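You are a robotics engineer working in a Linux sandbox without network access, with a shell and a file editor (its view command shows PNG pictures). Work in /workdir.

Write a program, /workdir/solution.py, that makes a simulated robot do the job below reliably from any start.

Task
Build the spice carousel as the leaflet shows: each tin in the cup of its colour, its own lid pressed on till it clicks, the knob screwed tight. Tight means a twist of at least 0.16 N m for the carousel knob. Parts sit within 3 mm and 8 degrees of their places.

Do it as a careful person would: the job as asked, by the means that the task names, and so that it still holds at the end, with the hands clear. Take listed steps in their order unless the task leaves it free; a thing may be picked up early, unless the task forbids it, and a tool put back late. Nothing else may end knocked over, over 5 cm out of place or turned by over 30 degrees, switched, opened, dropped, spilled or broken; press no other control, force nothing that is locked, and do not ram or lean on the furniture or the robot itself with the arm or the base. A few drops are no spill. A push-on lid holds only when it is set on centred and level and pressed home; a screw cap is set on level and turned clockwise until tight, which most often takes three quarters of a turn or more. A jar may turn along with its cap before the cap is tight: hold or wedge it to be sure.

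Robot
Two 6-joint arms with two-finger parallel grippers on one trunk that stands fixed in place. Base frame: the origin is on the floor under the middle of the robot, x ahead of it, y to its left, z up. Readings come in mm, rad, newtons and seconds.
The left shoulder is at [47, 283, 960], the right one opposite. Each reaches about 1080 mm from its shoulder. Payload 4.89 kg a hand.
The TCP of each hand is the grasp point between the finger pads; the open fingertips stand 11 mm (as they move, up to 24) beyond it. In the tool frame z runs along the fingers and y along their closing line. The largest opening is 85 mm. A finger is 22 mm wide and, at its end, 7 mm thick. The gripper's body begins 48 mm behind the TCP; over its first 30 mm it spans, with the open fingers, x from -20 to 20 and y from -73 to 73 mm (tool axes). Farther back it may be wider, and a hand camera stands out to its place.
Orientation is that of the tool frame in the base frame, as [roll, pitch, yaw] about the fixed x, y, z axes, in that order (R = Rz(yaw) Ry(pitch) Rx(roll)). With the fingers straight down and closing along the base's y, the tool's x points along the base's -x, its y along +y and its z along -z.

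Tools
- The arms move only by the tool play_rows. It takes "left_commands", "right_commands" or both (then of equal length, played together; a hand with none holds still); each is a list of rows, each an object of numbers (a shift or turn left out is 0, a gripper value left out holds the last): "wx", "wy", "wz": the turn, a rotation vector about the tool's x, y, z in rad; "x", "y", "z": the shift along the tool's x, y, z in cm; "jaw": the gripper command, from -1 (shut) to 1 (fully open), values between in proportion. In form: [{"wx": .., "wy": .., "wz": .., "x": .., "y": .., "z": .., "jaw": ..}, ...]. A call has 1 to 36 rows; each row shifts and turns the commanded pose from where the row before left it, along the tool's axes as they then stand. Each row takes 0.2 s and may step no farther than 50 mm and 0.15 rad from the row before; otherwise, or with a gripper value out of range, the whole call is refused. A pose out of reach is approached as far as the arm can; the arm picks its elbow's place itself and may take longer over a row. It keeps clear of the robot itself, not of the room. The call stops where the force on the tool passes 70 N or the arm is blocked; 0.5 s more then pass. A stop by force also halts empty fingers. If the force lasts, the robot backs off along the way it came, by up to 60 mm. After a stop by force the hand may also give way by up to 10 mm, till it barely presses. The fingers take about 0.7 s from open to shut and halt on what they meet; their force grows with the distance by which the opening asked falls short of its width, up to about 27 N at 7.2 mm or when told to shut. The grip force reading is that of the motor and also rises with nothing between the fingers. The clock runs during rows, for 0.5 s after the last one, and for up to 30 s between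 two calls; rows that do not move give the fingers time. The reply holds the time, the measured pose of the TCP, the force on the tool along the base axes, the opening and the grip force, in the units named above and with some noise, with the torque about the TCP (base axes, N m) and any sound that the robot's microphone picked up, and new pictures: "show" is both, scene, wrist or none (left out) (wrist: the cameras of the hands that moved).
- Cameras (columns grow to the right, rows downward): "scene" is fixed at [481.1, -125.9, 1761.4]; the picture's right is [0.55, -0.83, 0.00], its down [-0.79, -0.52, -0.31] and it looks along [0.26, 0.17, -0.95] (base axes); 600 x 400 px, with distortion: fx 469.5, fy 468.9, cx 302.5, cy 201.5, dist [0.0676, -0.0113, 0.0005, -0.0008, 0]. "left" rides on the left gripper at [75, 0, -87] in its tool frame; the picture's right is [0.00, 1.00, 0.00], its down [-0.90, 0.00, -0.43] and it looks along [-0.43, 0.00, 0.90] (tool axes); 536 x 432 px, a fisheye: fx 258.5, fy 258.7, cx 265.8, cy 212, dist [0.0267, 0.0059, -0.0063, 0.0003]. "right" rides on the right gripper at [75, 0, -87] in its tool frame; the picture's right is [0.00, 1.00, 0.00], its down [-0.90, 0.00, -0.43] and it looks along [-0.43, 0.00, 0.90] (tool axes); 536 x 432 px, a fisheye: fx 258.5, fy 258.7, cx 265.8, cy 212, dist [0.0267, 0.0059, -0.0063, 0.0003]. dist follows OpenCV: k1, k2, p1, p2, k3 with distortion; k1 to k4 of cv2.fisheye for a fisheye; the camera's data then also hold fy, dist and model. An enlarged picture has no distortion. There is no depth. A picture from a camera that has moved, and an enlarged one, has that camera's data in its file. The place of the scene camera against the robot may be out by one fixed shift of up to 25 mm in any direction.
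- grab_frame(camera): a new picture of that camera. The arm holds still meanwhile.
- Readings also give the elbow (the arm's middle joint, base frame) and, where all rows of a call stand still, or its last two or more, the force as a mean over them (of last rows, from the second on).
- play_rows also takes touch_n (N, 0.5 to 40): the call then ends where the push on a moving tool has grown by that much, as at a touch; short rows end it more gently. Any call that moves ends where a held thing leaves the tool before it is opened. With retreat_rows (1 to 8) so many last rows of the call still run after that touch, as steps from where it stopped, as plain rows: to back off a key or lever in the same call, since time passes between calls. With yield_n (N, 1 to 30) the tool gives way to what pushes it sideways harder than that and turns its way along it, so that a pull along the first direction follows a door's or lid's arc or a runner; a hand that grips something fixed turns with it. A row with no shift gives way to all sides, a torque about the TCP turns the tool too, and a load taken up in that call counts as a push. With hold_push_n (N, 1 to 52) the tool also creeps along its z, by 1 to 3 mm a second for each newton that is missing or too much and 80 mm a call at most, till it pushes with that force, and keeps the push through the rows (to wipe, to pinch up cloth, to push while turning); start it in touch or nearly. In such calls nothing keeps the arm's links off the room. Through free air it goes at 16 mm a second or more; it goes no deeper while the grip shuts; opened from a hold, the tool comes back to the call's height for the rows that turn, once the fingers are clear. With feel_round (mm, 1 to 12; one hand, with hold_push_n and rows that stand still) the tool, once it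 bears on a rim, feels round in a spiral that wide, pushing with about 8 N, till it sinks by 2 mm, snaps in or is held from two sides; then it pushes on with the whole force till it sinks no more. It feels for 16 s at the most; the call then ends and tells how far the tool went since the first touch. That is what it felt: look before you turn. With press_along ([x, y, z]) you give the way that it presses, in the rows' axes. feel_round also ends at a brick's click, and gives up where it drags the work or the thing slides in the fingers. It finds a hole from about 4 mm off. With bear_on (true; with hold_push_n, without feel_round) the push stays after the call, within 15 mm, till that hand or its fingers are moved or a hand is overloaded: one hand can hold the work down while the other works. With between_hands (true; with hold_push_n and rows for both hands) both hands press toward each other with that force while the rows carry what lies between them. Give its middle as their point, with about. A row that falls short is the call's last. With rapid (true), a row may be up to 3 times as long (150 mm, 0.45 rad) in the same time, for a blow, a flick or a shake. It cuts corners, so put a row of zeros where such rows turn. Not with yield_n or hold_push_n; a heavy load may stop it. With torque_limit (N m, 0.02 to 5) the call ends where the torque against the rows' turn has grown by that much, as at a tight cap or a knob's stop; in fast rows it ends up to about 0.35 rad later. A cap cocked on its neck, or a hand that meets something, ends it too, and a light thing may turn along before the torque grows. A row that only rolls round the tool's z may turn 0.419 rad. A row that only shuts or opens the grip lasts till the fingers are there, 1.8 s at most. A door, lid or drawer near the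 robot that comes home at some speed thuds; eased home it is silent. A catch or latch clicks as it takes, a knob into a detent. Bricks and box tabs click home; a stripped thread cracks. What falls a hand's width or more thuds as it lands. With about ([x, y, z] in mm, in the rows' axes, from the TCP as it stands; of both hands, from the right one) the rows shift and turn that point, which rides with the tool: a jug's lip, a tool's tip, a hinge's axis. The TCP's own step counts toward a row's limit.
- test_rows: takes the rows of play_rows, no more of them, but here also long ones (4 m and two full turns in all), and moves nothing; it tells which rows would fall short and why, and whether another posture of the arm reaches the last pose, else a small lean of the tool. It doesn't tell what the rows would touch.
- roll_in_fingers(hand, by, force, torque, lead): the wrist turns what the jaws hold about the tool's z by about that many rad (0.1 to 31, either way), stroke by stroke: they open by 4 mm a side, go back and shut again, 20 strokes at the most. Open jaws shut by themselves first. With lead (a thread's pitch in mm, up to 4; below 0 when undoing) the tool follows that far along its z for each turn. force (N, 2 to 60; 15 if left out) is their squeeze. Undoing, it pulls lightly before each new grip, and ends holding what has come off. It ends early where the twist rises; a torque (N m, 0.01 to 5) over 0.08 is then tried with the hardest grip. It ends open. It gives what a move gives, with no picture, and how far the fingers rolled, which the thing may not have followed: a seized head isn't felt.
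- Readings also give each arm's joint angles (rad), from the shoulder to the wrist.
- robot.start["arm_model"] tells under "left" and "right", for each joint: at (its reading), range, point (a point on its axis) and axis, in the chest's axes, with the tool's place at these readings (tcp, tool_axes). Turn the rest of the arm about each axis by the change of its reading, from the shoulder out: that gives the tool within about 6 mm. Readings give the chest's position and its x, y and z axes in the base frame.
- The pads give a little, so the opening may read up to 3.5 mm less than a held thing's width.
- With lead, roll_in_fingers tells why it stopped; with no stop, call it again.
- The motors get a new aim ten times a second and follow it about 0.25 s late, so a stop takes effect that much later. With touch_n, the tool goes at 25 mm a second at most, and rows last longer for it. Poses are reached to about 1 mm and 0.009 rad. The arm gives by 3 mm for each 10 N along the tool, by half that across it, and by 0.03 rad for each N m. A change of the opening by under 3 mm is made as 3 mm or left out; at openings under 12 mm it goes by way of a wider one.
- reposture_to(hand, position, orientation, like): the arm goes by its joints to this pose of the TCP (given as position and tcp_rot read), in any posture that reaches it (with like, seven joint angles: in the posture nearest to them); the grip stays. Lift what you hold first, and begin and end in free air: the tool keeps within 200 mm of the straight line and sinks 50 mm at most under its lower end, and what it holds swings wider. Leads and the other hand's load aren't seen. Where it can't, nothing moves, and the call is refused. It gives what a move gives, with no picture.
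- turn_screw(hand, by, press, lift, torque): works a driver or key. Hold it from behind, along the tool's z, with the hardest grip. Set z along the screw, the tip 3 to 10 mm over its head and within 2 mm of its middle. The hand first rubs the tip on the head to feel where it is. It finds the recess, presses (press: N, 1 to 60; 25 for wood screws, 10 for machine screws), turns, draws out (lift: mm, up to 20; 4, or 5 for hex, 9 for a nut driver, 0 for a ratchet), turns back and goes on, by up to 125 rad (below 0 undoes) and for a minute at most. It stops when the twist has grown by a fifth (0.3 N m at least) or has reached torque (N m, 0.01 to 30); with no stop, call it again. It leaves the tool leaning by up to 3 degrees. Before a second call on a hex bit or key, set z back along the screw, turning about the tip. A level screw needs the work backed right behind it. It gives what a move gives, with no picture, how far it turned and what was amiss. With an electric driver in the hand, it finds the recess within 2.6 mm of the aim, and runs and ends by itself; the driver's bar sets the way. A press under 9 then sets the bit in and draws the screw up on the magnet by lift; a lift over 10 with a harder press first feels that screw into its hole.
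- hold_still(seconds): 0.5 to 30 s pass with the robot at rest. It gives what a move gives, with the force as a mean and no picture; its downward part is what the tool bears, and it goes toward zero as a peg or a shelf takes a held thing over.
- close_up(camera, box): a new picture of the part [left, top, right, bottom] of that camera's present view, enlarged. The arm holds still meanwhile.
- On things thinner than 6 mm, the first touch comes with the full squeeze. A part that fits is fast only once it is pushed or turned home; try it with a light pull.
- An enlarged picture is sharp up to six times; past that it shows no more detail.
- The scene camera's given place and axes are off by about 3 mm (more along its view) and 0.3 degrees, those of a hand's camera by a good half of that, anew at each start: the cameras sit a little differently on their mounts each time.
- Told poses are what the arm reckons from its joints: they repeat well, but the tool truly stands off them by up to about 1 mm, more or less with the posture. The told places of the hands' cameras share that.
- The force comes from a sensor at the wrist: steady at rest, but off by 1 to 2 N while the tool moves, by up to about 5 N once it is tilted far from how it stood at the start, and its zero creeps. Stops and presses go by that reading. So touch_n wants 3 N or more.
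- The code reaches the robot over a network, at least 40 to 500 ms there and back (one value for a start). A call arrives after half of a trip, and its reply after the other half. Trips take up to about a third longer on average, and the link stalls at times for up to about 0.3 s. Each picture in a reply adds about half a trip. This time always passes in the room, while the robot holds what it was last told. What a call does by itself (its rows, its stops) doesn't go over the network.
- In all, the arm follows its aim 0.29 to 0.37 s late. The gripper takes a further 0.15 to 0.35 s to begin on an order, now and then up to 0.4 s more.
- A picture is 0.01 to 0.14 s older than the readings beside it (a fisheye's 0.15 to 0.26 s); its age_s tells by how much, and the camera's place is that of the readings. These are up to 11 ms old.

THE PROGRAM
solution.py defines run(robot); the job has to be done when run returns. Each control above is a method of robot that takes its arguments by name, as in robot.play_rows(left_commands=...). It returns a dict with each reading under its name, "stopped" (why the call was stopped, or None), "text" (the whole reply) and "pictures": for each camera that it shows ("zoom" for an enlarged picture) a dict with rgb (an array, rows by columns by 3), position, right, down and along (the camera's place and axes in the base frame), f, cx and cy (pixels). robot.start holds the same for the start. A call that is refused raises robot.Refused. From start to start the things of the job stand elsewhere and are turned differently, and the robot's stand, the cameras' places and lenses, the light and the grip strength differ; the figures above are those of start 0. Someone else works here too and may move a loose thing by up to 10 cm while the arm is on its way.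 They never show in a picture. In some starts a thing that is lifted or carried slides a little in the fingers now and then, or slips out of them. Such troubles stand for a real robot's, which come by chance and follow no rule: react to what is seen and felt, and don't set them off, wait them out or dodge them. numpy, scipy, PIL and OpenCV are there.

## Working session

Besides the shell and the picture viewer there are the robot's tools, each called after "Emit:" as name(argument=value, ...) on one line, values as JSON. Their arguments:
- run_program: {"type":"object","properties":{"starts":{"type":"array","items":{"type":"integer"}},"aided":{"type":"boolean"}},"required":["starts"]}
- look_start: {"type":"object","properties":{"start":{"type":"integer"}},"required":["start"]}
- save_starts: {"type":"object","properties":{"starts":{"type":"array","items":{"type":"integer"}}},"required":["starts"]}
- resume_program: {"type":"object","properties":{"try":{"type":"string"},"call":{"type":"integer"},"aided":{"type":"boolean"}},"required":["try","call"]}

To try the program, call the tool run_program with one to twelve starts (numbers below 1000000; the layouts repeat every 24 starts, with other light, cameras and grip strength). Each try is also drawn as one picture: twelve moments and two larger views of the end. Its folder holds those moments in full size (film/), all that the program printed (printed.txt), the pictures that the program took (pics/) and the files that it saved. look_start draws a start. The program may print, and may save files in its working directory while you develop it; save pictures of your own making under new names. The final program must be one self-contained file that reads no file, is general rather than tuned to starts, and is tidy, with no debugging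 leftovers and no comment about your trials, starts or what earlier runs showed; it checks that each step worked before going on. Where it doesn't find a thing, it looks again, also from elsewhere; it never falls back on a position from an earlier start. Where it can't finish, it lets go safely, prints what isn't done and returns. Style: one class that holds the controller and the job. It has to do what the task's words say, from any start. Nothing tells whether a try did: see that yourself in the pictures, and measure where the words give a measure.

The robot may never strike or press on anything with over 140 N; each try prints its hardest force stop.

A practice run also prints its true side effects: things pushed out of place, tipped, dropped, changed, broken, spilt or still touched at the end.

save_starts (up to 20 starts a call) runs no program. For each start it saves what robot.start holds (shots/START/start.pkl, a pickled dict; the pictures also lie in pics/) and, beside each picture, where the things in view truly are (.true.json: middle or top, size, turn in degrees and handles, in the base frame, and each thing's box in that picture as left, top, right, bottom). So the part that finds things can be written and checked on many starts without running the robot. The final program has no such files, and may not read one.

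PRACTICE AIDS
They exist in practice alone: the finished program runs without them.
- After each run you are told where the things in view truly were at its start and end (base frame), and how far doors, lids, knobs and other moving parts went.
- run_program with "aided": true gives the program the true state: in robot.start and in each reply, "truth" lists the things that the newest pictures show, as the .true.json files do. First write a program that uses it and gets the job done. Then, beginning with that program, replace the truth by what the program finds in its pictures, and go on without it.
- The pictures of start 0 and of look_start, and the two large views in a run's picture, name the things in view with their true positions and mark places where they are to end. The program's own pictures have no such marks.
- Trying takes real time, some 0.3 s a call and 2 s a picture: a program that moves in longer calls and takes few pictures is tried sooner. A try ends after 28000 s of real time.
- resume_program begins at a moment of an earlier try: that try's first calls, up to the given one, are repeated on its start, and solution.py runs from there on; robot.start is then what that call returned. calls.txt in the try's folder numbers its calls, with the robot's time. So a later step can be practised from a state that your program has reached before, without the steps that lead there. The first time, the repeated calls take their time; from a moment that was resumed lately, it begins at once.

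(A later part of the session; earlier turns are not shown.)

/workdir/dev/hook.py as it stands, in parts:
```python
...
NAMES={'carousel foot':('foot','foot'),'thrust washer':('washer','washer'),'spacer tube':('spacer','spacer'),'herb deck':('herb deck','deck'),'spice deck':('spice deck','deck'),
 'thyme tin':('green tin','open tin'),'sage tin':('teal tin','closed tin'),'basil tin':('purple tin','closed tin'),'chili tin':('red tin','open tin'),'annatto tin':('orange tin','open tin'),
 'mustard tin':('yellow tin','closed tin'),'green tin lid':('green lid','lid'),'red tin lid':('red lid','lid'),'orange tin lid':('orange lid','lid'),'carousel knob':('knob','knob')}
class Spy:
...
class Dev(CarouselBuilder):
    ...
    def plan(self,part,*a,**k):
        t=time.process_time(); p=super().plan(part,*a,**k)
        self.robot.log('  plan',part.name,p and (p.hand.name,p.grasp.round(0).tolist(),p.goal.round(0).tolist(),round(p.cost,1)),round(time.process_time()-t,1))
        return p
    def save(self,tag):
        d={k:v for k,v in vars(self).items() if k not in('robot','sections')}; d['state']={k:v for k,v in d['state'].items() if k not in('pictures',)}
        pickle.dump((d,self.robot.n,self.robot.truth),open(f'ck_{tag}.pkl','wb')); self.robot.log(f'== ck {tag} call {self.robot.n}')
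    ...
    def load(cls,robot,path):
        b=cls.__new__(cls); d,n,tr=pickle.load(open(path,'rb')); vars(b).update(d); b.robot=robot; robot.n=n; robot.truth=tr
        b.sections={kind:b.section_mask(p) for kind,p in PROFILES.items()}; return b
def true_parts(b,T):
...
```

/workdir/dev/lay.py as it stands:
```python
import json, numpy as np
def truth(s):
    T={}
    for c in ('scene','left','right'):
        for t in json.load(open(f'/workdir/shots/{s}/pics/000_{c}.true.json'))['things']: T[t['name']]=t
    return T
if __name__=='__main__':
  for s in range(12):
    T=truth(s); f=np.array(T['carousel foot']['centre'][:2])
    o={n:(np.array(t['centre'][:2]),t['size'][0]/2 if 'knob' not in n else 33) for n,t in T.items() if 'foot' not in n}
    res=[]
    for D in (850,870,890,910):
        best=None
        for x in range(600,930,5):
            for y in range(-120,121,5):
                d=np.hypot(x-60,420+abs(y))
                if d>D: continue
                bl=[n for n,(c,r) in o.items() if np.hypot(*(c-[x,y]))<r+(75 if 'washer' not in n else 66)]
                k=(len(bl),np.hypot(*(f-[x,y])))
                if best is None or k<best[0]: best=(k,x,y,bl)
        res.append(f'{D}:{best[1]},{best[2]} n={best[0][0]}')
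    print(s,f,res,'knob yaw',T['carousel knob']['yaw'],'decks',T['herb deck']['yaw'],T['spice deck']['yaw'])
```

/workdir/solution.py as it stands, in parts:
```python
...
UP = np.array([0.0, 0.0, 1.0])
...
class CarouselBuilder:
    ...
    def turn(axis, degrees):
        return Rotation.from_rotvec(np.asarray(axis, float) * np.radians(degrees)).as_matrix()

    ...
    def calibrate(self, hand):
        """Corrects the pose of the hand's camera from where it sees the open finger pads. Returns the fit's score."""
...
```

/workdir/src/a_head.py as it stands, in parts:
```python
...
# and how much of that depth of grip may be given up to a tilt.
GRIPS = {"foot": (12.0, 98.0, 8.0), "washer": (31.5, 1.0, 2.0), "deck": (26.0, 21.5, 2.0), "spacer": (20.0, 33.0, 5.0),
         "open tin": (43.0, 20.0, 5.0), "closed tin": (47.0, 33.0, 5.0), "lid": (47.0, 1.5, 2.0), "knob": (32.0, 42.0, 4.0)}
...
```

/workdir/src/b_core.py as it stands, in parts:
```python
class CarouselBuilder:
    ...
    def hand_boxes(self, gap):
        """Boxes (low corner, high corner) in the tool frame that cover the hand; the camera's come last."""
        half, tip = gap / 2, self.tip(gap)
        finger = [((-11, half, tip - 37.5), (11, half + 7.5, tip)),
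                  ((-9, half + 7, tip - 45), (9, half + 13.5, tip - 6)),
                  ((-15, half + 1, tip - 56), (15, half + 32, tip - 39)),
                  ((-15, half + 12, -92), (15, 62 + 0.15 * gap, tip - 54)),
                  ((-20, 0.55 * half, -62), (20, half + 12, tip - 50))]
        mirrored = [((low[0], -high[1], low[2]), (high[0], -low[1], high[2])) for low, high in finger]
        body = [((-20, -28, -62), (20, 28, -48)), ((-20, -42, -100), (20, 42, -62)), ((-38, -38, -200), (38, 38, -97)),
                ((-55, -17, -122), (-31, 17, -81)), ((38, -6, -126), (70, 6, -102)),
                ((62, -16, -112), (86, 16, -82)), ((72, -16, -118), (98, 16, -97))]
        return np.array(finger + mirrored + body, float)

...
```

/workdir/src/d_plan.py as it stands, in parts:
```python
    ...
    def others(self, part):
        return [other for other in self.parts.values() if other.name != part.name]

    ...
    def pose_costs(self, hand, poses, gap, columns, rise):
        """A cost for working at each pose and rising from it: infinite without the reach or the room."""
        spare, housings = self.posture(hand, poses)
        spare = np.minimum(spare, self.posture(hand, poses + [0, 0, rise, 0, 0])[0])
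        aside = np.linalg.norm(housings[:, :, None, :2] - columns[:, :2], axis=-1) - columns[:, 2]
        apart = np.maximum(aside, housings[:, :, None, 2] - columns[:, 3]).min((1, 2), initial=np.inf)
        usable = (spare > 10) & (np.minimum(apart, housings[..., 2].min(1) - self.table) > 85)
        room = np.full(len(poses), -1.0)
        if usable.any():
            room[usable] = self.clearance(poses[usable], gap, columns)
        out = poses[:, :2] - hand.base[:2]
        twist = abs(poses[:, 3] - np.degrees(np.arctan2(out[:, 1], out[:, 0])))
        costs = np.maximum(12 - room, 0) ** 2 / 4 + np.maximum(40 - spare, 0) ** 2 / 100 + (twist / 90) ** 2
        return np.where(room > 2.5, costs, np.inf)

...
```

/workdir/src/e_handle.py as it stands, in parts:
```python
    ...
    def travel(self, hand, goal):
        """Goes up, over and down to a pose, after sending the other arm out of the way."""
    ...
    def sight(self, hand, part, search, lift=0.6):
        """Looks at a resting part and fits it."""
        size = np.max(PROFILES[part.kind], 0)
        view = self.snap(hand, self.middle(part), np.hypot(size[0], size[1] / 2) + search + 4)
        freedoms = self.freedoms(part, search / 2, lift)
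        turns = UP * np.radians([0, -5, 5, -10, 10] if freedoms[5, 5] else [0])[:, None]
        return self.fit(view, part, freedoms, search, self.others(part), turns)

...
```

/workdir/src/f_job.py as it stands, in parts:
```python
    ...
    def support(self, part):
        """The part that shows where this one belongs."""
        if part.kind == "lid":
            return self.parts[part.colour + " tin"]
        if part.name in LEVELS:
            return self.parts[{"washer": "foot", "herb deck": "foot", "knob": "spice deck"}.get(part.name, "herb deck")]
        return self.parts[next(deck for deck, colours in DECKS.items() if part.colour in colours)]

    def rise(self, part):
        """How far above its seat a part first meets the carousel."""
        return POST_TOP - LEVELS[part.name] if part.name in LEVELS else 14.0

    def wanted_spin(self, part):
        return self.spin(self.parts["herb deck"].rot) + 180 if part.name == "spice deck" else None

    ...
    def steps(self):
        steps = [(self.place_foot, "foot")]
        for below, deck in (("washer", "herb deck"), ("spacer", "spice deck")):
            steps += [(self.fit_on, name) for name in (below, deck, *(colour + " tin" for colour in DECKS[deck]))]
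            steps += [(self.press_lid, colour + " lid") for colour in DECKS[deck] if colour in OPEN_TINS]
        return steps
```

```bash
cd /workdir && cat >> dev/hook.py <<'E'
DECK_YAW={'herb deck':150,'spice deck':330}; KNOB_YAW=180
E
cat > src/c_find.py <<'E'

    def locate(self, hand, part):
        found = self.sight(hand, part, 9)
        if found.score < 0.4:
            raise RuntimeError(f"the {part.name} is not where it was seen")
        part.pos, part.rot = found.pos, found.rot

    def free_spot(self, part):
        grid = np.stack(np.meshgrid(np.arange(620, 900, 5.), np.arange(-120, 121, 5.)), -1).reshape(-1, 2)
        columns = self.columns(self.others(part))
        room = (np.linalg.norm(grid[:, None] - columns[:, :2], axis=2) - columns[:, 2]).min(1)
        far = np.max([np.linalg.norm(grid - hand.base[:2], axis=1) for hand in self.hands.values()], 0)
        cost = np.maximum(100 - room, 0) ** 2 / 30 + np.maximum(far - 835, 0) ** 2 / 30 + np.linalg.norm(grid - part.pos[:2], axis=1) / 20
        return np.r_[grid[cost.argmin()], self.table]
E
cat > dev/r1.py <<'E'
def run(robot):
    import traceback
    b=Dev(Spy(robot)); true_parts(b,b.robot.truth)
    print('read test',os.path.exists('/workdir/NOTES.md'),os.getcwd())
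    try:
        for h in (b.hands['right'],b.hands['left']):
            b.travel(h,np.array([720,h.side*200,1000,0,0.])); b.robot.log('cal',b.calibrate(h),h.camera_shift)
        for step,name in b.steps():
            b.save(name.replace(' ','_')); step(b.parts[name])
        b.save('end')
    except Exception:
        traceback.print_exc()
E
cat > build.sh <<'E'
#!/bin/sh
cd /workdir; if [ -n "$1" ]; then cat src/[a-f]_*.py dev/hook.py "$@" > solution.py; else cat src/*.py > solution.py; fi; python3 -m py_compile solution.py
E
chmod +x build.sh; ./build.sh dev/r1.py
cat > dev/t2.py <<'E'
import sys; sys.path[:0]=['dev','.']
from solution import *
from lay import truth
class R:
    def log(s,*a): print(*a)
for s in map(int,sys.argv[1:]):
    r=R(); r.start=pickle.load(open(f'shots/{s}/start.pkl','rb')); b=Dev(r)
    true_parts(b,{NAMES.get(n,(n,))[0]:t for n,t in truth(s).items()})
    print('start',s)
    for step,name in b.steps():
        p=b.parts[name]
        seat=b.free_spot(p) if name=='foot' else b.seat(p)
        pl=b.plan(p,seat,60 if name=='foot' else b.rise(p),b.wanted_spin(p))
        if pl is None: continue
        b.active=pl.hand; p.pos=seat; p.rot=b.turn(UP,pl.goal[3]-pl.grasp[3])@p.rot; p.seated=True
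        if p.kind=='lid': b.support(p).kind='closed tin'; del b.parts[name]
    b.plan(b.parts['knob'],np.array([700,-200,740.]),60)
E
python3 dev/t2.py 0 1; python3 dev/t2.py 2 3 4 5 6 7 8 9 10 11 | awk '/start/||/None/||/washer/||/knob/||/deck/'
```

```text
start 0
  plan foot ('left', [824.0, 19.0, 864.0, -30.0, 35.0], [748.0, 42.0, 864.0, -30.0, 35.0], np.float64(5.8)) 0.2
  plan washer ('right', [769.0, -89.0, 766.0, 100.0, 40.0], [758.0, 26.0, 784.0, 80.0, 40.0], np.float64(8.1)) 0.4
  plan herb deck ('right', [855.0, -207.0, 787.0, 20.0, 40.0], [751.0, 32.0, 814.0, 20.0, 40.0], np.float64(5.5)) 0.2
  plan purple tin ('right', [681.0, -73.0, 794.0, 30.0, 0.0], [801.0, 43.0, 827.0, 30.0, -0.0], np.float64(0.2)) 0.2
  plan green tin ('left', [780.0, 365.0, 783.0, -40.0, 8.0], [730.0, 69.0, 816.0, -40.0, 8.0], np.float64(2.4)) 0.1
  plan teal tin ('left', [625.0, 6.0, 794.0, -80.0, 0.0], [746.0, -5.0, 827.0, -90.0, -0.0], np.float64(0.8)) 0.1
  plan green lid ('left', [645.0, 126.0, 763.0, -30.0, 0.0], [732.0, 67.0, 835.0, -30.0, -0.0], np.float64(0.2)) 0.1
  plan spacer ('right', [577.0, -77.0, 799.0, 30.0, 35.0], [750.0, 29.0, 856.0, 30.0, 35.0], np.float64(6.1)) 0.3
  plan spice deck ('left', [867.0, 238.0, 785.0, 10.0, 0.0], [760.0, 35.0, 892.0, -60.0, -0.0], np.float64(3.0)) 0.1
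  plan red tin ('left', [718.0, 156.0, 783.0, -30.0, 8.0], [716.0, 29.0, 896.0, -30.0, 8.0], np.float64(0.2)) 0.1
  plan orange tin ('left', [676.0, 403.0, 782.0, -20.0, 0.0], [787.0, 3.0, 895.0, -20.0, -0.0], np.float64(0.1)) 0.0
  plan yellow tin ('right', [694.0, -205.0, 796.0, 40.0, 8.0], [772.0, 73.0, 909.0, 40.0, 8.0], np.float64(2.3)) 0.1
  plan red lid ('left', [654.0, 289.0, 763.0, -10.0, 0.0], [719.0, 28.0, 915.0, -10.0, -0.0], np.float64(2.2)) 0.0
  plan orange lid ('left', [585.0, 172.0, 763.0, -30.0, 0.0], [787.0, 3.0, 915.0, -30.0, -0.0], np.float64(0.2)) 0.1
  plan knob None 0.1
start 1
  plan foot ('left', [891.0, 17.0, 864.0, -30.0, 35.0], [608.0, -48.0, 864.0, -30.0, 35.0], np.float64(5.8)) 0.1
  plan washer ('right', [715.0, -112.0, 766.0, 40.0, 40.0], [613.0, -61.0, 784.0, 40.0, 40.0], np.float64(21.1)) 0.4
  plan herb deck ('right', [931.0, -209.0, 787.0, 20.0, 40.0], [611.0, -58.0, 814.0, 20.0, 40.0], np.float64(5.5)) 0.1
  plan purple tin ('right', [685.0, 46.0, 794.0, 40.0, 0.0], [580.0, -67.0, 827.0, 40.0, -0.0], np.float64(1.8)) 0.1
  plan green tin ('left', [863.0, 367.0, 782.0, -20.0, 0.0], [650.0, -84.0, 815.0, -20.0, -0.0], np.float64(2.1)) 0.0
  plan teal tin ('right', [769.0, -202.0, 794.0, 50.0, 0.0], [630.0, -14.0, 827.0, 50.0, -0.0], np.float64(2.2)) 0.1
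  plan green lid ('left', [731.0, 274.0, 763.0, -20.0, 0.0], [650.0, -84.0, 835.0, -20.0, -0.0], np.float64(2.2)) 0.0
  plan spacer ('right', [676.0, -180.0, 799.0, 40.0, 35.0], [611.0, -63.0, 856.0, 40.0, 35.0], np.float64(6.2)) 0.3
  plan spice deck ('left', [934.0, 230.0, 787.0, -60.0, 8.0], [618.0, -58.0, 894.0, 60.0, 8.0], np.float64(5.1)) 0.1
  plan red tin ('left', [740.0, 130.0, 782.0, -20.0, 0.0], [661.0, -45.0, 895.0, -20.0, -0.0], np.float64(0.1)) 0.1
  plan orange tin ('left', [809.0, 308.0, 782.0, -20.0, 0.0], [591.0, -25.0, 895.0, -20.0, -0.0], np.float64(0.1)) 0.0
  plan yellow tin ('right', [655.0, -234.0, 794.0, 50.0, 0.0], [608.0, -95.0, 907.0, 50.0, -0.0], np.float64(2.2)) 0.2
  plan red lid ('left', [775.0, 404.0, 763.0, -10.0, 0.0], [661.0, -45.0, 915.0, -10.0, -0.0], np.float64(2.3)) 0.0
  plan orange lid ('left', [674.0, 221.0, 763.0, -30.0, 0.0], [591.0, -25.0, 915.0, -30.0, -0.0], np.float64(0.2)) 0.0
  plan knob ('right', [810.0, -119.0, 768.0, -35.0, -24.0], [690.0, -202.0, 798.0, 10.0, 59.0], np.float64(7.7)) 0.1
start 2
  plan washer ('left', [714.0, -39.0, 766.0, -80.0, 40.0], [618.0, 4.0, 784.0, -80.0, 40.0], np.float64(7.9)) 0.5
  plan herb deck ('right', [924.0, -120.0, 787.0, 50.0, 40.0], [614.0, -12.0, 814.0, 50.0, 40.0], np.float64(7.6)) 0.2
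  plan spice deck ('left', [933.0, 298.0, 787.0, -20.0, 8.0], [617.0, -4.0, 894.0, -20.0, 8.0], np.float64(2.3)) 0.0
  plan knob ('right', [685.0, -190.0, 768.0, 36.0, 30.0], [705.0, -191.0, 799.0, 60.0, -53.0], np.float64(6.3)) 0.2
start 3
  plan washer ('right', [719.0, -45.0, 767.0, 80.0, -30.0], [621.0, 1.0, 785.0, 80.0, -30.0], np.float64(28.4)) 0.5
  plan herb deck ('right', [923.0, -119.0, 787.0, 40.0, 40.0], [613.0, -11.0, 814.0, 40.0, 40.0], np.float64(5.5)) 0.2
  plan spice deck ('left', [917.0, 307.0, 785.0, -20.0, 0.0], [620.0, -5.0, 892.0, -30.0, -0.0], np.float64(2.1)) 0.0
  plan knob ('right', [680.0, -173.0, 768.0, 47.0, 30.0], [705.0, -191.0, 799.0, 60.0, -53.0], np.float64(6.2)) 0.2
start 4
  plan washer ('left', [749.0, -85.0, 766.0, -130.0, 40.0], [620.0, -111.0, 784.0, -90.0, 40.0], np.float64(23.7)) 0.4
  plan herb deck ('right', [886.0, -222.0, 787.0, 20.0, 40.0], [611.0, -123.0, 814.0, 20.0, 40.0], np.float64(7.5)) 0.2
  plan spice deck ('left', [898.0, 184.0, 785.0, -20.0, 0.0], [620.0, -120.0, 892.0, -40.0, -0.0], np.float64(2.2)) 0.0
  plan knob None 0.1
start 5
  plan washer ('left', [788.0, 24.0, 766.0, -80.0, 40.0], [707.0, 108.0, 784.0, -70.0, 40.0], np.float64(7.6)) 0.4
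  plan herb deck ('right', [934.0, -256.0, 787.0, 0.0, 40.0], [701.0, 100.0, 814.0, 0.0, 40.0], np.float64(7.7)) 0.1
  plan spice deck ('left', [969.0, 190.0, 787.0, 10.0, 16.0], [712.0, 102.0, 894.0, -140.0, 16.0], np.float64(6.2)) 0.1
  plan knob ('right', [790.0, -258.0, 768.0, -26.0, -30.0], [690.0, -196.0, 799.0, -20.0, 53.0], np.float64(6.2)) 0.1
start 6
  plan washer ('right', [730.0, -123.0, 766.0, 20.0, 40.0], [682.0, -18.0, 784.0, 20.0, 40.0], np.float64(5.0)) 0.4
  plan herb deck ('right', [992.0, -183.0, 787.0, 0.0, 40.0], [681.0, -15.0, 814.0, 0.0, 40.0], np.float64(5.6)) 0.1
  plan spice deck ('left', [1020.0, 261.0, 788.0, -20.0, 24.0], [686.0, -17.0, 895.0, 30.0, 24.0], np.float64(4.9)) 0.0
  plan knob ('right', [750.0, -220.0, 768.0, 58.0, -30.0], [693.0, -208.0, 799.0, 50.0, 53.0], np.float64(6.2)) 0.1
start 7
  plan washer ('right', [710.0, -129.0, 766.0, 60.0, 40.0], [616.0, -128.0, 784.0, 60.0, 40.0], np.float64(17.9)) 0.4
  plan herb deck ('right', [888.0, -225.0, 787.0, 40.0, 40.0], [613.0, -126.0, 814.0, 40.0, 40.0], np.float64(5.6)) 0.1
  plan spice deck ('left', [827.0, 187.0, 785.0, -30.0, 0.0], [620.0, -120.0, 892.0, -40.0, -0.0], np.float64(0.1)) 0.0
  plan knob ('right', [706.0, -339.0, 768.0, -17.0, -30.0], [698.0, -210.0, 799.0, 80.0, 53.0], np.float64(7.6)) 0.1
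start 8
  plan washer ('right', [644.0, -55.0, 766.0, 10.0, 40.0], [766.0, -47.0, 784.0, 10.0, 40.0], np.float64(5.0)) 0.4
  plan herb deck ('right', [886.0, -222.0, 787.0, 20.0, 40.0], [766.0, -48.0, 814.0, 20.0, 40.0], np.float64(5.5)) 0.1
  plan spice deck ('left', [886.0, 219.0, 787.0, -30.0, 8.0], [772.0, -44.0, 894.0, -20.0, 8.0], np.float64(2.4)) 0.0
  plan knob ('right', [653.0, -221.0, 768.0, -40.0, -30.0], [690.0, -196.0, 799.0, -20.0, 53.0], np.float64(6.6)) 0.1
start 9
  plan washer ('left', [662.0, 80.0, 766.0, -30.0, 40.0], [757.0, 59.0, 784.0, -30.0, 40.0], np.float64(4.9)) 0.3
  plan herb deck ('right', [850.0, -115.0, 787.0, 10.0, 40.0], [756.0, 53.0, 814.0, 10.0, 40.0], np.float64(7.5)) 0.2
  plan spice deck ('left', [861.0, 300.0, 785.0, -10.0, 0.0], [765.0, 55.0, 892.0, -20.0, -0.0], np.float64(2.1)) 0.0
  plan knob ('right', [619.0, -76.0, 768.0, -39.0, 30.0], [709.0, -205.0, 799.0, -30.0, -53.0], np.float64(6.8)) 0.1
start 10
  plan washer ('right', [740.0, -201.0, 766.0, 30.0, 40.0], [747.0, 66.0, 784.0, 30.0, 40.0], np.float64(7.0)) 0.3
  plan herb deck ('right', [903.0, -195.0, 787.0, 30.0, 40.0], [747.0, 65.0, 814.0, 30.0, 40.0], np.float64(5.5)) 0.1
  plan spice deck ('left', [891.0, 273.0, 785.0, 60.0, 0.0], [755.0, 70.0, 892.0, -100.0, -0.0], np.float64(3.0)) 0.1
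  plan knob ('right', [638.0, -154.0, 768.0, 108.0, -30.0], [695.0, -209.0, 799.0, 60.0, 53.0], np.float64(7.4)) 0.1
start 11
  plan washer ('right', [737.0, 9.0, 765.0, 130.0, 45.0], [616.0, 110.0, 783.0, 70.0, 45.0], np.float64(13.7)) 0.4
  plan herb deck ('right', [887.0, -224.0, 787.0, 30.0, 40.0], [612.0, 115.0, 814.0, 30.0, 40.0], np.float64(5.5)) 0.1
  plan spice deck ('left', [901.0, 191.0, 785.0, -20.0, 0.0], [620.0, 120.0, 892.0, -20.0, -0.0], np.float64(0.0)) 0.0
  plan knob ('right', [635.0, -298.0, 767.0, -15.0, 35.0], [709.0, -203.0, 800.0, -20.0, -48.0], np.float64(6.2)) 0.1
```

```bash
cd /workdir && sed -i 's/np.maximum(12 - room, 0) \*\* 2 \/ 4/np.maximum(11 - room, 0) ** 2 \/ 8/' src/d_plan.py && sed -i 's/"foot": (12.0, 98.0, 8.0)/"foot": (12.0, 110.0, 8.0)/; s/"spacer": (20.0, 33.0, 5.0)/"spacer": (20.0, 35.0, 5.0)/' src/a_head.py && sed -i 's/((-20, 0.55 \* half, -62)/((-20, max(0.55 * half, 11), -62)/' src/b_core.py && ./build.sh dev/r1.py && python3 dev/t2.py 0 6 | awk '/start/||/None/||/washer/||/foot/||/spacer/'
```

```text
start 0
  plan foot ('left', [833.0, 14.0, 875.0, -30.0, 8.0], [757.0, 37.0, 875.0, -30.0, 8.0], np.float64(2.3)) 0.1
  plan washer ('right', [769.0, -89.0, 766.0, 100.0, 40.0], [758.0, 26.0, 784.0, 80.0, 40.0], np.float64(8.1)) 0.4
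  plan spacer ('right', [581.0, -74.0, 801.0, 30.0, 16.0], [754.0, 32.0, 858.0, 30.0, 16.0], np.float64(4.0)) 0.2
  plan knob None 0.1
start 6
  plan foot ('right', [874.0, -53.0, 876.0, 30.0, 16.0], [684.0, -18.0, 876.0, 30.0, 16.0], np.float64(2.8)) 0.1
  plan washer ('right', [730.0, -123.0, 766.0, 20.0, 40.0], [682.0, -18.0, 784.0, 20.0, 40.0], np.float64(5.0)) 0.4
  plan spacer ('right', [787.0, -285.0, 801.0, 20.0, -16.0], [696.0, -13.0, 858.0, 20.0, -16.0], np.float64(4.0)) 0.1
```

Emit:
run_program(starts=[0,6,8,9], aided=true)

```text
start 0: the program ran to its end; ended at 54 s after 27 calls; force stops 0; side effects: none; picture: runs/008_start0/film.png
truly, at the start (base frame, mm): carousel foot middle [836.0, 12.0, 816.0], turned -63.0 degrees; thrust washer middle [767.0, -80.0, 744.0], turned 124.0 degrees; spacer tube middle [587.0, -71.0, 765.0], turned -125.0 degrees; herb deck middle [864.0, -204.0, 755.0], turned -139.0 degrees; thyme tin middle [782.0, 363.0, 764.0], turned -147.0 degrees; sage tin middle [625.0, 6.0, 766.0], turned -45.0 degrees; basil tin middle [681.0, -73.0, 766.0], turned -126.0 degrees; spice deck middle [867.0, 238.0, 755.0], turned -70.0 degrees; chili tin middle [721.0, 154.0, 764.0], turned 87.0 degrees; annatto tin middle [676.0, 403.0, 764.0], turned 84.0 degrees; mustard tin middle [696.0, -203.0, 766.0], turned 144.0 degrees; green tin lid middle [645.0, 126.0, 746.0], turned -141.0 degrees; red tin lid middle [654.0, 289.0, 746.0], turned -61.0 degrees; orange tin lid middle [585.0, 172.0, 746.0], turned -133.0 degrees; carousel knob middle [628.0, -140.0, 754.0], turned -107.0 degrees; thumb nut middle [665.0, 490.0, 751.0], turned -91.0 degrees
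truly, at the end (base frame, mm): carousel foot middle [761.0, 35.0, 816.0], turned -63.0 degrees; thrust washer middle [767.0, -80.0, 744.0], turned 124.0 degrees; spacer tube middle [587.0, -71.0, 765.0], turned -125.0 degrees; herb deck middle [864.0, -204.0, 755.0], turned -139.0 degrees; thyme tin middle [782.0, 363.0, 764.0], turned -147.0 degrees; sage tin middle [625.0, 6.0, 766.0], turned -45.0 degrees; basil tin middle [681.0, -73.0, 766.0], turned -126.0 degrees; spice deck middle [867.0, 238.0, 755.0], turned -70.0 degrees; chili tin middle [721.0, 154.0, 764.0], turned 87.0 degrees; annatto tin middle [676.0, 403.0, 764.0], turned 84.0 degrees; mustard tin middle [696.0, -203.0, 766.0], turned 144.0 degrees; green tin lid middle [645.0, 126.0, 746.0], turned -141.0 degrees; red tin lid middle [654.0, 289.0, 746.0], turned -61.0 degrees; orange tin lid middle [585.0, 172.0, 746.0], turned -133.0 degrees; carousel knob middle [628.0, -140.0, 754.0], turned -107.0 degrees; leaflet middle [1081.0, 18.0, 873.0], turned -91.0 degrees
read test True /workdir/runs/008_start0
Traceback (most recent call last):
  File "solution.py", line 890, in run
    b.save(name.replace(' ','_')); step(b.parts[name])
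                                   ~~~~^^^^^^^^^^^^^^^
  File "solution.py", line 772, in fit_on
    hand, goal = self.bring(part)
                 ~~~~~~~~~~^^^^^^
  File "solution.py", line 757, in bring
    plan = self.take(part, self.seat(part), self.rise(part), self.wanted_spin(part), tilts)
  File "solution.py", line 685, in take
    self.move(hand, grasp + [0, 0, 3, 0, 0], step=5.0, touch_n=6.0)
    ~~~~~~~~~^^^^^^^^^^^^^^^^^^^^^^^^^^^^^^^^^^^^^^^^^^^^^^^^^^^^^^
  File "solution.py", line 610, in move
    raise RuntimeError(f"the {hand.name} hand was stopped: {stopped}")
RuntimeError: the right hand was stopped: stopped in row 14 (right hand): the arm was blocked (forearm on something outside); the commanded pose is now the measured one

start 6: the program ran to its end; ended at 42 s after 22 calls; force stops 0; side effects: carousel foot on the floor; picture: runs/008_start6/film.png
truly, at the start (base frame, mm): carousel foot middle [880.0, -50.0, 816.0], turned -136.0 degrees; thrust washer middle [738.0, -120.0, 744.0], turned 104.0 degrees; spacer tube middle [781.0, -287.0, 765.0], turned -135.0 degrees; herb deck middle [1001.0, -183.0, 755.0], turned -76.0 degrees; thyme tin middle [899.0, 190.0, 764.0], turned 115.0 degrees; sage tin middle [861.0, -252.0, 766.0], turned 99.0 degrees; basil tin middle [832.0, 129.0, 766.0], turned -143.0 degrees; spice deck middle [1024.0, 260.0, 755.0], turned -127.0 degrees; chili tin middle [739.0, 127.0, 764.0], turned -148.0 degrees; annatto tin middle [860.0, 273.0, 764.0], turned 118.0 degrees; mustard tin middle [803.0, -163.0, 766.0], turned 138.0 degrees; green tin lid middle [785.0, 62.0, 746.0], turned -146.0 degrees; red tin lid middle [782.0, 340.0, 746.0], turned 112.0 degrees; orange tin lid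 middle [799.0, 209.0, 746.0], turned -66.0 degrees; carousel knob middle [736.0, -242.0, 754.0], turned -122.0 degrees; thumb nut middle [806.0, 490.0, 751.0], turned -91.0 degrees
truly, at the end (base frame, mm): carousel foot middle [746.0, -19.0, 30.0], turned -73.0 degrees; thrust washer middle [738.0, -120.0, 744.0], turned 104.0 degrees; spacer tube middle [781.0, -287.0, 765.0], turned -135.0 degrees; herb deck middle [1001.0, -183.0, 755.0], turned -76.0 degrees; thyme tin middle [899.0, 190.0, 764.0], turned 115.0 degrees; sage tin middle [861.0, -252.0, 766.0], turned 99.0 degrees; basil tin middle [832.0, 129.0, 766.0], turned -143.0 degrees; spice deck middle [1024.0, 260.0, 755.0], turned -127.0 degrees; chili tin middle [739.0, 127.0, 764.0], turned -148.0 degrees; annatto tin middle [860.0, 273.0, 764.0], turned 118.0 degrees; mustard tin middle [803.0, -163.0, 766.0], turned 138.0 degrees; green tin lid middle [785.0, 62.0, 746.0], turned -146.0 degrees; red tin lid middle [782.0, 340.0, 746.0], turned 112.0 degrees; orange tin lid middle [799.0, 209.0, 746.0], turned -66.0 degrees; carousel knob middle [736.0, -242.0, 754.0], turned -122.0 degrees
read test True /workdir/runs/008_start6
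Traceback (most recent call last):
  File "solution.py", line 890, in run
    b.save(name.replace(' ','_')); step(b.parts[name])
                                   ~~~~^^^^^^^^^^^^^^^
  File "solution.py", line 810, in place_foot
    self.set_on_table(foot, self.free_spot(foot))
    ~~~~~~~~~~~~~~~~~^^^^^^^^^^^^^^^^^^^^^^^^^^^^
  File "solution.py", line 807, in set_on_table
    self.locate(hand, part)
    ~~~~~~~~~~~^^^^^^^^^^^^
  File "solution.py", line 425, in locate
    raise RuntimeError(f"the {part.name} is not where it was seen")
RuntimeError: the foot is not where it was seen

start 8: the program ran to its end; ended at 65 s after 37 calls; force stops 0; side effects: carousel washer is still touched; picture: runs/008_start8/film.png
truly, at the start (base frame, mm): carousel foot middle [868.0, -13.0, 816.0], turned -91.0 degrees; thrust washer middle [653.0, -53.0, 744.0], turned 124.0 degrees; spacer tube middle [694.0, -91.0, 765.0], turned 88.0 degrees; herb deck middle [895.0, -219.0, 755.0], turned -76.0 degrees; thyme tin middle [726.0, 158.0, 764.0], turned -149.0 degrees; sage tin middle [737.0, -326.0, 766.0], turned -120.0 degrees; basil tin middle [721.0, -180.0, 766.0], turned 3.0 degrees; spice deck middle [889.0, 217.0, 755.0], turned -82.0 degrees; chili tin middle [791.0, 114.0, 764.0], turned -170.0 degrees; annatto tin middle [733.0, 294.0, 764.0], turned -169.0 degrees; mustard tin middle [676.0, -282.0, 766.0], turned 118.0 degrees; green tin lid middle [735.0, 55.0, 746.0], turned -137.0 degrees; red tin lid middle [654.0, 132.0, 746.0], turned -123.0 degrees; orange tin lid middle [643.0, 248.0, 746.0], turned -169.0 degrees; carousel knob middle [633.0, -205.0, 754.0], turned 140.0 degrees; thumb nut middle [700.0, 454.0, 751.0],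 turned -91.0 degrees
truly, at the end (base frame, mm): carousel foot middle [775.0, -45.0, 816.0], turned -91.0 degrees; thrust washer middle [774.0, -45.0, 795.0], turned 124.0 degrees; spacer tube middle [694.0, -91.0, 765.0], turned 88.0 degrees; herb deck middle [895.0, -219.0, 755.0], turned -76.0 degrees; thyme tin middle [726.0, 158.0, 764.0], turned -149.0 degrees; sage tin middle [737.0, -326.0, 766.0], turned -120.0 degrees; basil tin middle [721.0, -180.0, 766.0], turned 3.0 degrees; spice deck middle [889.0, 217.0, 755.0], turned -82.0 degrees; chili tin middle [791.0, 114.0, 764.0], turned -170.0 degrees; annatto tin middle [733.0, 294.0, 764.0], turned -169.0 degrees; mustard tin middle [676.0, -282.0, 766.0], turned 118.0 degrees; green tin lid middle [735.0, 55.0, 746.0], turned -137.0 degrees; red tin lid middle [654.0, 132.0, 746.0], turned -123.0 degrees; orange tin lid middle [643.0, 248.0, 746.0], turned -169.0 degrees; carousel knob middle [633.0, -205.0, 754.0], turned 140.0 degrees; leaflet middle [1117.0, -17.0, 873.0], turned -91.0 degrees
read test True /workdir/runs/008_start8
Traceback (most recent call last):
  File "solution.py", line 890, in run
    b.save(name.replace(' ','_')); step(b.parts[name])
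                                   ~~~~^^^^^^^^^^^^^^^
  File "solution.py", line 775, in fit_on
    raise RuntimeError(f"the {part.name} stopped {short:.0f} mm short of its seat")
RuntimeError: the washer stopped 33 mm short of its seat

start 9: the program ran to its end; ended at 58 s after 36 calls; force stops 0; side effects: carousel washer is still touched; picture: runs/008_start9/film.png
truly, at the start (base frame, mm): carousel foot middle [813.0, 106.0, 816.0], turned -93.0 degrees; thrust washer middle [670.0, 76.0, 744.0], turned -106.0 degrees; spacer tube middle [681.0, -139.0, 765.0], turned -36.0 degrees; herb deck middle [859.0, -113.0, 755.0], turned -76.0 degrees; thyme tin middle [730.0, 389.0, 764.0], turned 95.0 degrees; sage tin middle [739.0, -202.0, 766.0], turned 10.0 degrees; basil tin middle [603.0, -149.0, 766.0], turned 141.0 degrees; spice deck middle [861.0, 300.0, 755.0], turned -69.0 degrees; chili tin middle [694.0, 185.0, 764.0], turned -113.0 degrees; annatto tin middle [644.0, 249.0, 764.0], turned 75.0 degrees; mustard tin middle [700.0, -26.0, 766.0], turned 174.0 degrees; green tin lid middle [610.0, 115.0, 746.0], turned 149.0 degrees; red tin lid middle [632.0, 429.0, 746.0], turned 53.0 degrees; orange tin lid middle [611.0, 350.0, 746.0], turned -137.0 degrees; carousel knob middle [639.0, -92.0, 754.0], turned -39.0 degrees; thumb nut middle [665.0, 560.0, 751.0], turned -91.0 degrees
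truly, at the end (base frame, mm): carousel foot middle [764.0, 56.0, 816.0], turned -92.0 degrees; thrust washer middle [764.0, 55.0, 881.0], turned -106.0 degrees; spacer tube middle [681.0, -139.0, 765.0], turned -36.0 degrees; herb deck middle [859.0, -113.0, 755.0], turned -76.0 degrees; thyme tin middle [730.0, 389.0, 764.0], turned 95.0 degrees; sage tin middle [739.0, -202.0, 766.0], turned 10.0 degrees; basil tin middle [603.0, -149.0, 766.0], turned 141.0 degrees; spice deck middle [861.0, 300.0, 755.0], turned -69.0 degrees; chili tin middle [694.0, 185.0, 764.0], turned -113.0 degrees; annatto tin middle [644.0, 249.0, 764.0], turned 75.0 degrees; mustard tin middle [700.0, -26.0, 766.0], turned 174.0 degrees; green tin lid middle [610.0, 115.0, 746.0], turned 149.0 degrees; red tin lid middle [632.0, 429.0, 746.0], turned 53.0 degrees; orange tin lid middle [611.0, 350.0, 746.0], turned -137.0 degrees; carousel knob middle [639.0, -92.0, 754.0], turned -39.0 degrees; leaflet middle [1081.0, 89.0, 873.0], turned -91.0 degrees
read test True /workdir/runs/008_start9
Traceback (most recent call last):
  File "solution.py", line 890, in run
    b.save(name.replace(' ','_')); step(b.parts[name])
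                                   ~~~~^^^^^^^^^^^^^^^
  File "solution.py", line 775, in fit_on
    raise RuntimeError(f"the {part.name} stopped {short:.0f} mm short of its seat")
RuntimeError: the washer stopped 120 mm short of its seat
```

```bash
cd /workdir && cut -c1-330 runs/008_start8/log.txt; echo; tail -12 runs/008_start9/log.txt | cut -c1-330; echo; tail -5 runs/008_start0/log.txt | cut -c1-330; ls runs/008_start0 runs/008_start0/film
```

```text
  #1 2.5 play r n=9  p=[719.8, -200.0, 1000.0] F=[0.1, -0.2, -0.1] T=[0.02, 0.02, 0.0] gap=85.1  | right joints allow a turn about the tool's z of: [2.793, -3.142]
cal 0.8475014109093753 [1.39981286 1.68398781 1.39013085]
  #3 6.5 play r n=14  p=[469.9, -400.3, 1042.9] F=[-0.3, 0.4, -0.7] T=[-0.04, -0.04, 0.0] gap=85.1  | right joints allow a turn about the tool's z of: [3.316, -2.618]
  #4 9.2 play l n=10  p=[719.7, 200.0, 1000.2] F=[-0.4, -0.1, -0.3] T=[0.0, -0.03, 0.0] gap=85.1  | left joints allow a turn about the tool's z of: [3.142, -2.793]
cal 0.9142402290304308 [ 1.54146526 -1.06060581 -3.43611906]
== ck foot call 5
  plan foot ('left', [862.0, -10.0, 876.0, -30.0, 16.0], [769.0, -42.0, 876.0, -30.0, 16.0], np.float64(1.3)) 0.1
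  #6 11.3 play l n=1  p=[719.7, 200.0, 1000.3] F=[-0.1, 0.1, -0.1] T=[-0.04, 0.01, 0.0] gap=36.0  | left joints allow a turn about the tool's z of: [3.142, -2.793]
  #7 14.5 play l n=12  p=[862.1, -9.8, 934.6] F=[-0.2, -0.6, -0.2] T=[0.07, -0.01, 0.03] gap=36.0  | left joints allow a turn about the tool's z of: [2.793, -3.142]
  fit 8 foot d=[ 0.6 -0.3  0.5] rot=[0. 0. 0.] sc=0.54 n=491 mid=[868.6 -13.3 816.5] true=[868.0, -13.0, 816.0] tilt=0
  #9 15.7 play l n=2  p=[862.0, -9.7, 934.6] F=[-0.3, -0.4, 0.0] T=[0.03, -0.03, 0.03] gap=36.0  | left joints allow a turn about the tool's z of: [2.793, -3.142]
  #10 19.0 play l n=13 {'touch_n': 6.0} p=[862.3, -10.1, 879.5] F=[-0.4, -1.0, -0.1] T=[0.15, -0.04, 0.03] gap=36.0  | left joints allow a turn about the tool's z of: [2.793, -3.142]
  #11 20.1 play l n=2  p=[862.5, -10.1, 876.9] F=[-0.4, -0.6, 0.0] T=[0.06, -0.03, 0.03] gap=36.0  | left joints allow a turn about the tool's z of: [2.793, -3.142]
  #12 21.6 play l n=1  p=[862.7, -9.4, 876.8] F=[0.6, 1.2, -0.1] T=[0.03, 0.02, 0.02] gap=12.0  | left joints allow a turn about the tool's z of: [2.793, -3.142]
  #13 23.0 play l n=3  p=[863.0, -10.0, 888.7] F=[-0.6, -1.3, -6.4] T=[0.1, -0.06, 0.03] gap=12.0  | left joints allow a turn about the tool's z of: [2.793, -3.142]
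  #14 25.3 play l n=8  p=[768.6, -41.4, 946.6] F=[0.1, -0.6, -5.8] T=[0.1, 0.07, 0.01] gap=12.0  | left joints allow a turn about the tool's z of: [2.793, -3.142]
  fit 15 foot (held) d=[-0.7 -0.4  1.3] rot=[ 0.4  1.  -0.1] sc=0.54 n=460 mid=[775.4 -46.2 887.6] true=[774.0, -46.0, 886.0] tilt=0
  #16 27.2 play l n=5  p=[767.0, -39.3, 886.1] F=[-0.3, -0.4, -5.7] T=[0.07, 0.02, 0.05] gap=12.0  | left joints allow a turn about the tool's z of: [2.793, -3.142]
  #17 28.5 play l n=3 {'touch_n': 5.0} p=[767.4, -39.5, 879.3] F=[-0.5, -0.6, -5.6] T=[0.1, 0.01, 0.06] gap=12.0  | left joints allow a turn about the tool's z of: [2.793, -3.142]
  #18 30.1 play l n=6 {'touch_n': 5.0} p=[768.0, -39.5, 877.5] F=[-0.6, -0.5, -5.3] T=[0.04, -0.02, 0.05] gap=12.0 stopped in row 5 (left hand): the force on the tool changed by as much as was asked; the commanded pose now lies on the row's line, as far along as the tool got | left joints allow a turn about the tool's z of: [2.7
  #19 31.4 play l n=1  p=[767.1, -39.6, 877.8] F=[-0.7, -0.3, 0.0] T=[0.04, -0.07, 0.06] gap=28.5  | left joints allow a turn about the tool's z of: [2.793, -3.142]
  #20 32.9 play l n=4  p=[767.6, -39.4, 938.6] F=[0.2, -0.5, -0.7] T=[0.05, 0.01, 0.0] gap=28.5  | left joints allow a turn about the tool's z of: [2.793, -3.142]
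  fit 21 foot d=[-0.6  0.4 -0.9] rot=[0. 0. 0.] sc=0.60 n=492 mid=[775.4 -44.4 817.8] true=[775.0, -45.0, 816.0] tilt=0
== ck washer call 21
  plan washer ('right', [644.0, -55.0, 766.0, 10.0, 40.0], [767.0, -47.0, 784.0, 10.0, 40.0], np.float64(7.0)) 0.4
  #22 35.0 play r n=1  p=[470.3, -400.1, 1042.9] F=[0.7, -0.7, -0.1] T=[0.12, 0.11, -0.01] gap=55.2  | right joints allow a turn about the tool's z of: [3.316, -2.618]
  #23 39.9 play l n=21  p=[468.8, 398.5, 1060.2] F=[0.1, -0.1, 0.0] T=[0.03, 0.04, 0.0] gap=28.5  | left joints allow a turn about the tool's z of: [2.793, -3.316]
  #24 43.8 play r n=16  p=[644.6, -54.7, 832.2] F=[-0.2, -0.2, 1.4] T=[-0.08, 0.1, 0.08] gap=55.2  | right joints allow a turn about the tool's z of: [2.793, -3.142]
  fit 25 washer d=[0.3 0.  0.1] rot=[0. 0. 0.] sc=0.90 n=109 mid=[653.3 -53.  744.6] true=[653.0, -53.0, 744.0] tilt=0
  #26 45.1 play r n=2  p=[644.7, -54.8, 832.3] F=[-0.1, 0.1, 1.5] T=[-0.1, 0.12, 0.06] gap=55.2  | right joints allow a turn about the tool's z of: [2.793, -3.142]
  #27 48.6 play r n=14 {'touch_n': 6.0} p=[644.8, -54.5, 769.4] F=[-0.5, 0.2, 0.9] T=[-0.11, 0.02, 0.03] gap=55.2  | right joints allow a turn about the tool's z of: [2.793, -3.142]
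  #28 49.7 play r n=2  p=[644.7, -54.3, 766.3] F=[-0.4, -0.1, 1.3] T=[-0.1, 0.06, 0.07] gap=55.2  | right joints allow a turn about the tool's z of: [2.793, -3.142]
  #29 51.2 play r n=1  p=[644.6, -54.4, 766.5] F=[-0.6, 0.5, 1.7] T=[-0.14, 0.03, 0.04] gap=31.7  | right joints allow a turn about the tool's z of: [2.793, -3.142]
  #30 52.5 play r n=3  p=[644.6, -54.6, 778.0] F=[-0.9, 0.7, -0.5] T=[-0.17, -0.1, -0.04] gap=31.7  | right joints allow a turn about the tool's z of: [2.793, -3.142]
  #31 55.5 play r n=11  p=[774.5, -94.1, 938.7] F=[0.1, 0.2, -0.6] T=[-0.11, 0.01, 0.03] gap=31.7  | right joints allow a turn about the tool's z of: [2.967, -3.142]
  fit 32 foot d=[-0.7 -0.2 -1.2] rot=[0. 0. 0.] sc=0.59 n=392 mid=[774.7 -44.6 816.6] true=[775.0, -45.0, 816.0] tilt=0
  fit 33 washer (held) d=[-0.   0.6 -0.3] rot=[ 0.1 -0.1  0. ] sc=0.85 n=91 mid=[783.2 -91.9 916.6] true=[783.0, -92.0, 917.0] tilt=0
  #34 57.5 play r n=5  p=[765.6, -47.0, 925.8] F=[-0.1, -0.7, 0.3] T=[-0.01, 0.05, 0.12] gap=31.7  | right joints allow a turn about the tool's z of: [2.793, -3.142]
  fit 35 washer (held) d=[-0.1 -0.4  0.2] rot=[0.  0.3 0.1] sc=0.88 n=87 mid=[774.2 -45.3 903.8] true=[774.0, -46.0, 904.0] tilt=0
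  #36 59.2 play r n=4  p=[765.6, -47.0, 925.9] F=[0.4, -0.7, 0.0] T=[-0.02, 0.07, 0.13] gap=31.7  | right joints allow a turn about the tool's z of: [2.793, -3.142]
  #37 64.7 play r n=29 {'touch_n': 5.0} p=[766.0, -46.6, 817.2] F=[-0.5, 0.0, -0.2] T=[-0.09, -0.04, 0.04] gap=31.7 stopped in row 25 (right hand): the force on the tool changed by as much as was asked; the commanded pose now lies on the row's line, as far along as the tool got | right joints allow a turn about the tool's z of: 

  #25 40.2 play l n=2  p=[662.1, 80.6, 831.9] F=[1.7, -1.9, 1.2] T=[0.23, 0.3, 0.08] gap=55.4  | left joints allow a turn about the tool's z of: [2.793, -3.142]
  #26 43.9 play l n=14 {'touch_n': 6.0} p=[662.3, 80.6, 769.1] F=[1.7, -1.9, 0.9] T=[0.23, 0.29, 0.09] gap=55.4  | left joints allow a turn about the tool's z of: [2.793, -3.142]
  #27 45.0 play l n=2  p=[662.2, 80.3, 766.2] F=[2.0, -2.0, 1.6] T=[0.27, 0.36, 0.08] gap=55.4  | left joints allow a turn about the tool's z of: [2.793, -3.142]
  #28 47.3 play l n=1  p=[662.1, 80.4, 766.0] F=[1.9, -1.8, 1.0] T=[0.22, 0.33, 0.05] gap=31.0  | left joints allow a turn about the tool's z of: [2.793, -3.142]
  #29 48.7 play l n=3  p=[662.0, 80.4, 778.4] F=[2.2, -1.9, -0.3] T=[0.2, 0.28, 0.04] gap=31.0  | left joints allow a turn about the tool's z of: [2.793, -3.142]
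  #30 51.3 play l n=9  p=[732.4, 18.1, 936.9] F=[1.3, -1.3, 0.4] T=[0.17, 0.25, 0.05] gap=31.0  | left joints allow a turn about the tool's z of: [2.793, -3.142]
  fit 31 foot d=[-0.8  0.5 -0.6] rot=[0. 0. 0.] sc=0.56 n=386 mid=[763.   55.8 816.4] true=[764.0, 56.0, 816.0] tilt=0
  fit 32 washer (held) d=[-0.7  0.2  0.2] rot=[ 0.   0.1 -0. ] sc=0.90 n=83 mid=[739.1  13.9 915.8] true=[740.0, 13.0, 915.0] tilt=1
  #33 53.8 play l n=5  p=[756.6, 60.3, 924.3] F=[1.8, -2.1, 0.7] T=[0.27, 0.32, 0.1] gap=31.0  | left joints allow a turn about the tool's z of: [2.793, -3.142]
  fit 34 washer (held) d=[-0.2  0.1  0.4] rot=[-0.  0. -0.] sc=0.90 n=82 mid=[763.1  56.3 903.6] true=[765.0, 55.0, 903.0] tilt=0
  #35 55.7 play l n=4  p=[756.6, 60.3, 924.3] F=[1.6, -2.2, 0.9] T=[0.29, 0.31, 0.11] gap=31.0  | left joints allow a turn about the tool's z of: [2.793, -3.142]
  #36 57.7 play l n=29 {'touch_n': 5.0} p=[756.3, 59.8, 902.7] F=[2.1, -1.6, 0.3] T=[0.2, 0.33, 0.03] gap=31.0 stopped in row 7 (left hand): the force on the tool changed by as much as was asked; the commanded pose now lies on the row's line, as far along as the tool got | left joints allow a turn about the tool's z of: [2.793, 

  #23 43.1 play l n=19  p=[468.9, 400.4, 1030.4] F=[0.6, -0.2, 0.2] T=[0.02, 0.07, -0.02] gap=28.3  | left joints allow a turn about the tool's z of: [2.618, -3.316]
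  #24 47.5 play r n=18  p=[768.9, -89.5, 831.4] F=[1.6, -1.2, 1.5] T=[-0.08, 0.15, 0.0] gap=55.2  | right joints allow a turn about the tool's z of: [4.712, -1.222]
  fit 25 washer d=[-0.8  1.7  1. ] rot=[0. 0. 0.] sc=0.94 n=110 mid=[766.2 -78.3 745.5] true=[767.0, -80.0, 744.0] tilt=0
  #26 49.2 play r n=2  p=[767.9, -87.7, 831.9] F=[1.5, -1.3, 0.9] T=[-0.01, 0.13, -0.03] gap=55.2  | right joints allow a turn about the tool's z of: [4.712, -1.222]
  #27 53.5 play r n=14 {'touch_n': 6.0} p=[773.6, -88.2, 797.5] F=[1.0, -1.1, 0.7] T=[-0.01, 0.1, -0.08] gap=55.2 stopped in row 14 (right hand): the arm was blocked (forearm on something outside); the commanded pose is now the measured one | right joints allow a turn about the tool's z of: [4.712, -1.222] the right forearm lean
runs/008_start0:
calls.txt
ck_foot.pkl
ck_washer.pkl
f008_001.jpg
f015_002.jpg
f021_003.jpg
f025_004.jpg
film
film.png
log.txt
pics
printed.txt
solution.py

runs/008_start0/film:
00_0s.png
01_7s.png
02_12s.png
03_12s.png
04_20s.png
05_27s.png
06_33s.png
07_38s.png
08_48s.png
09_48s.png
10_54s.png
11_54s.png
```

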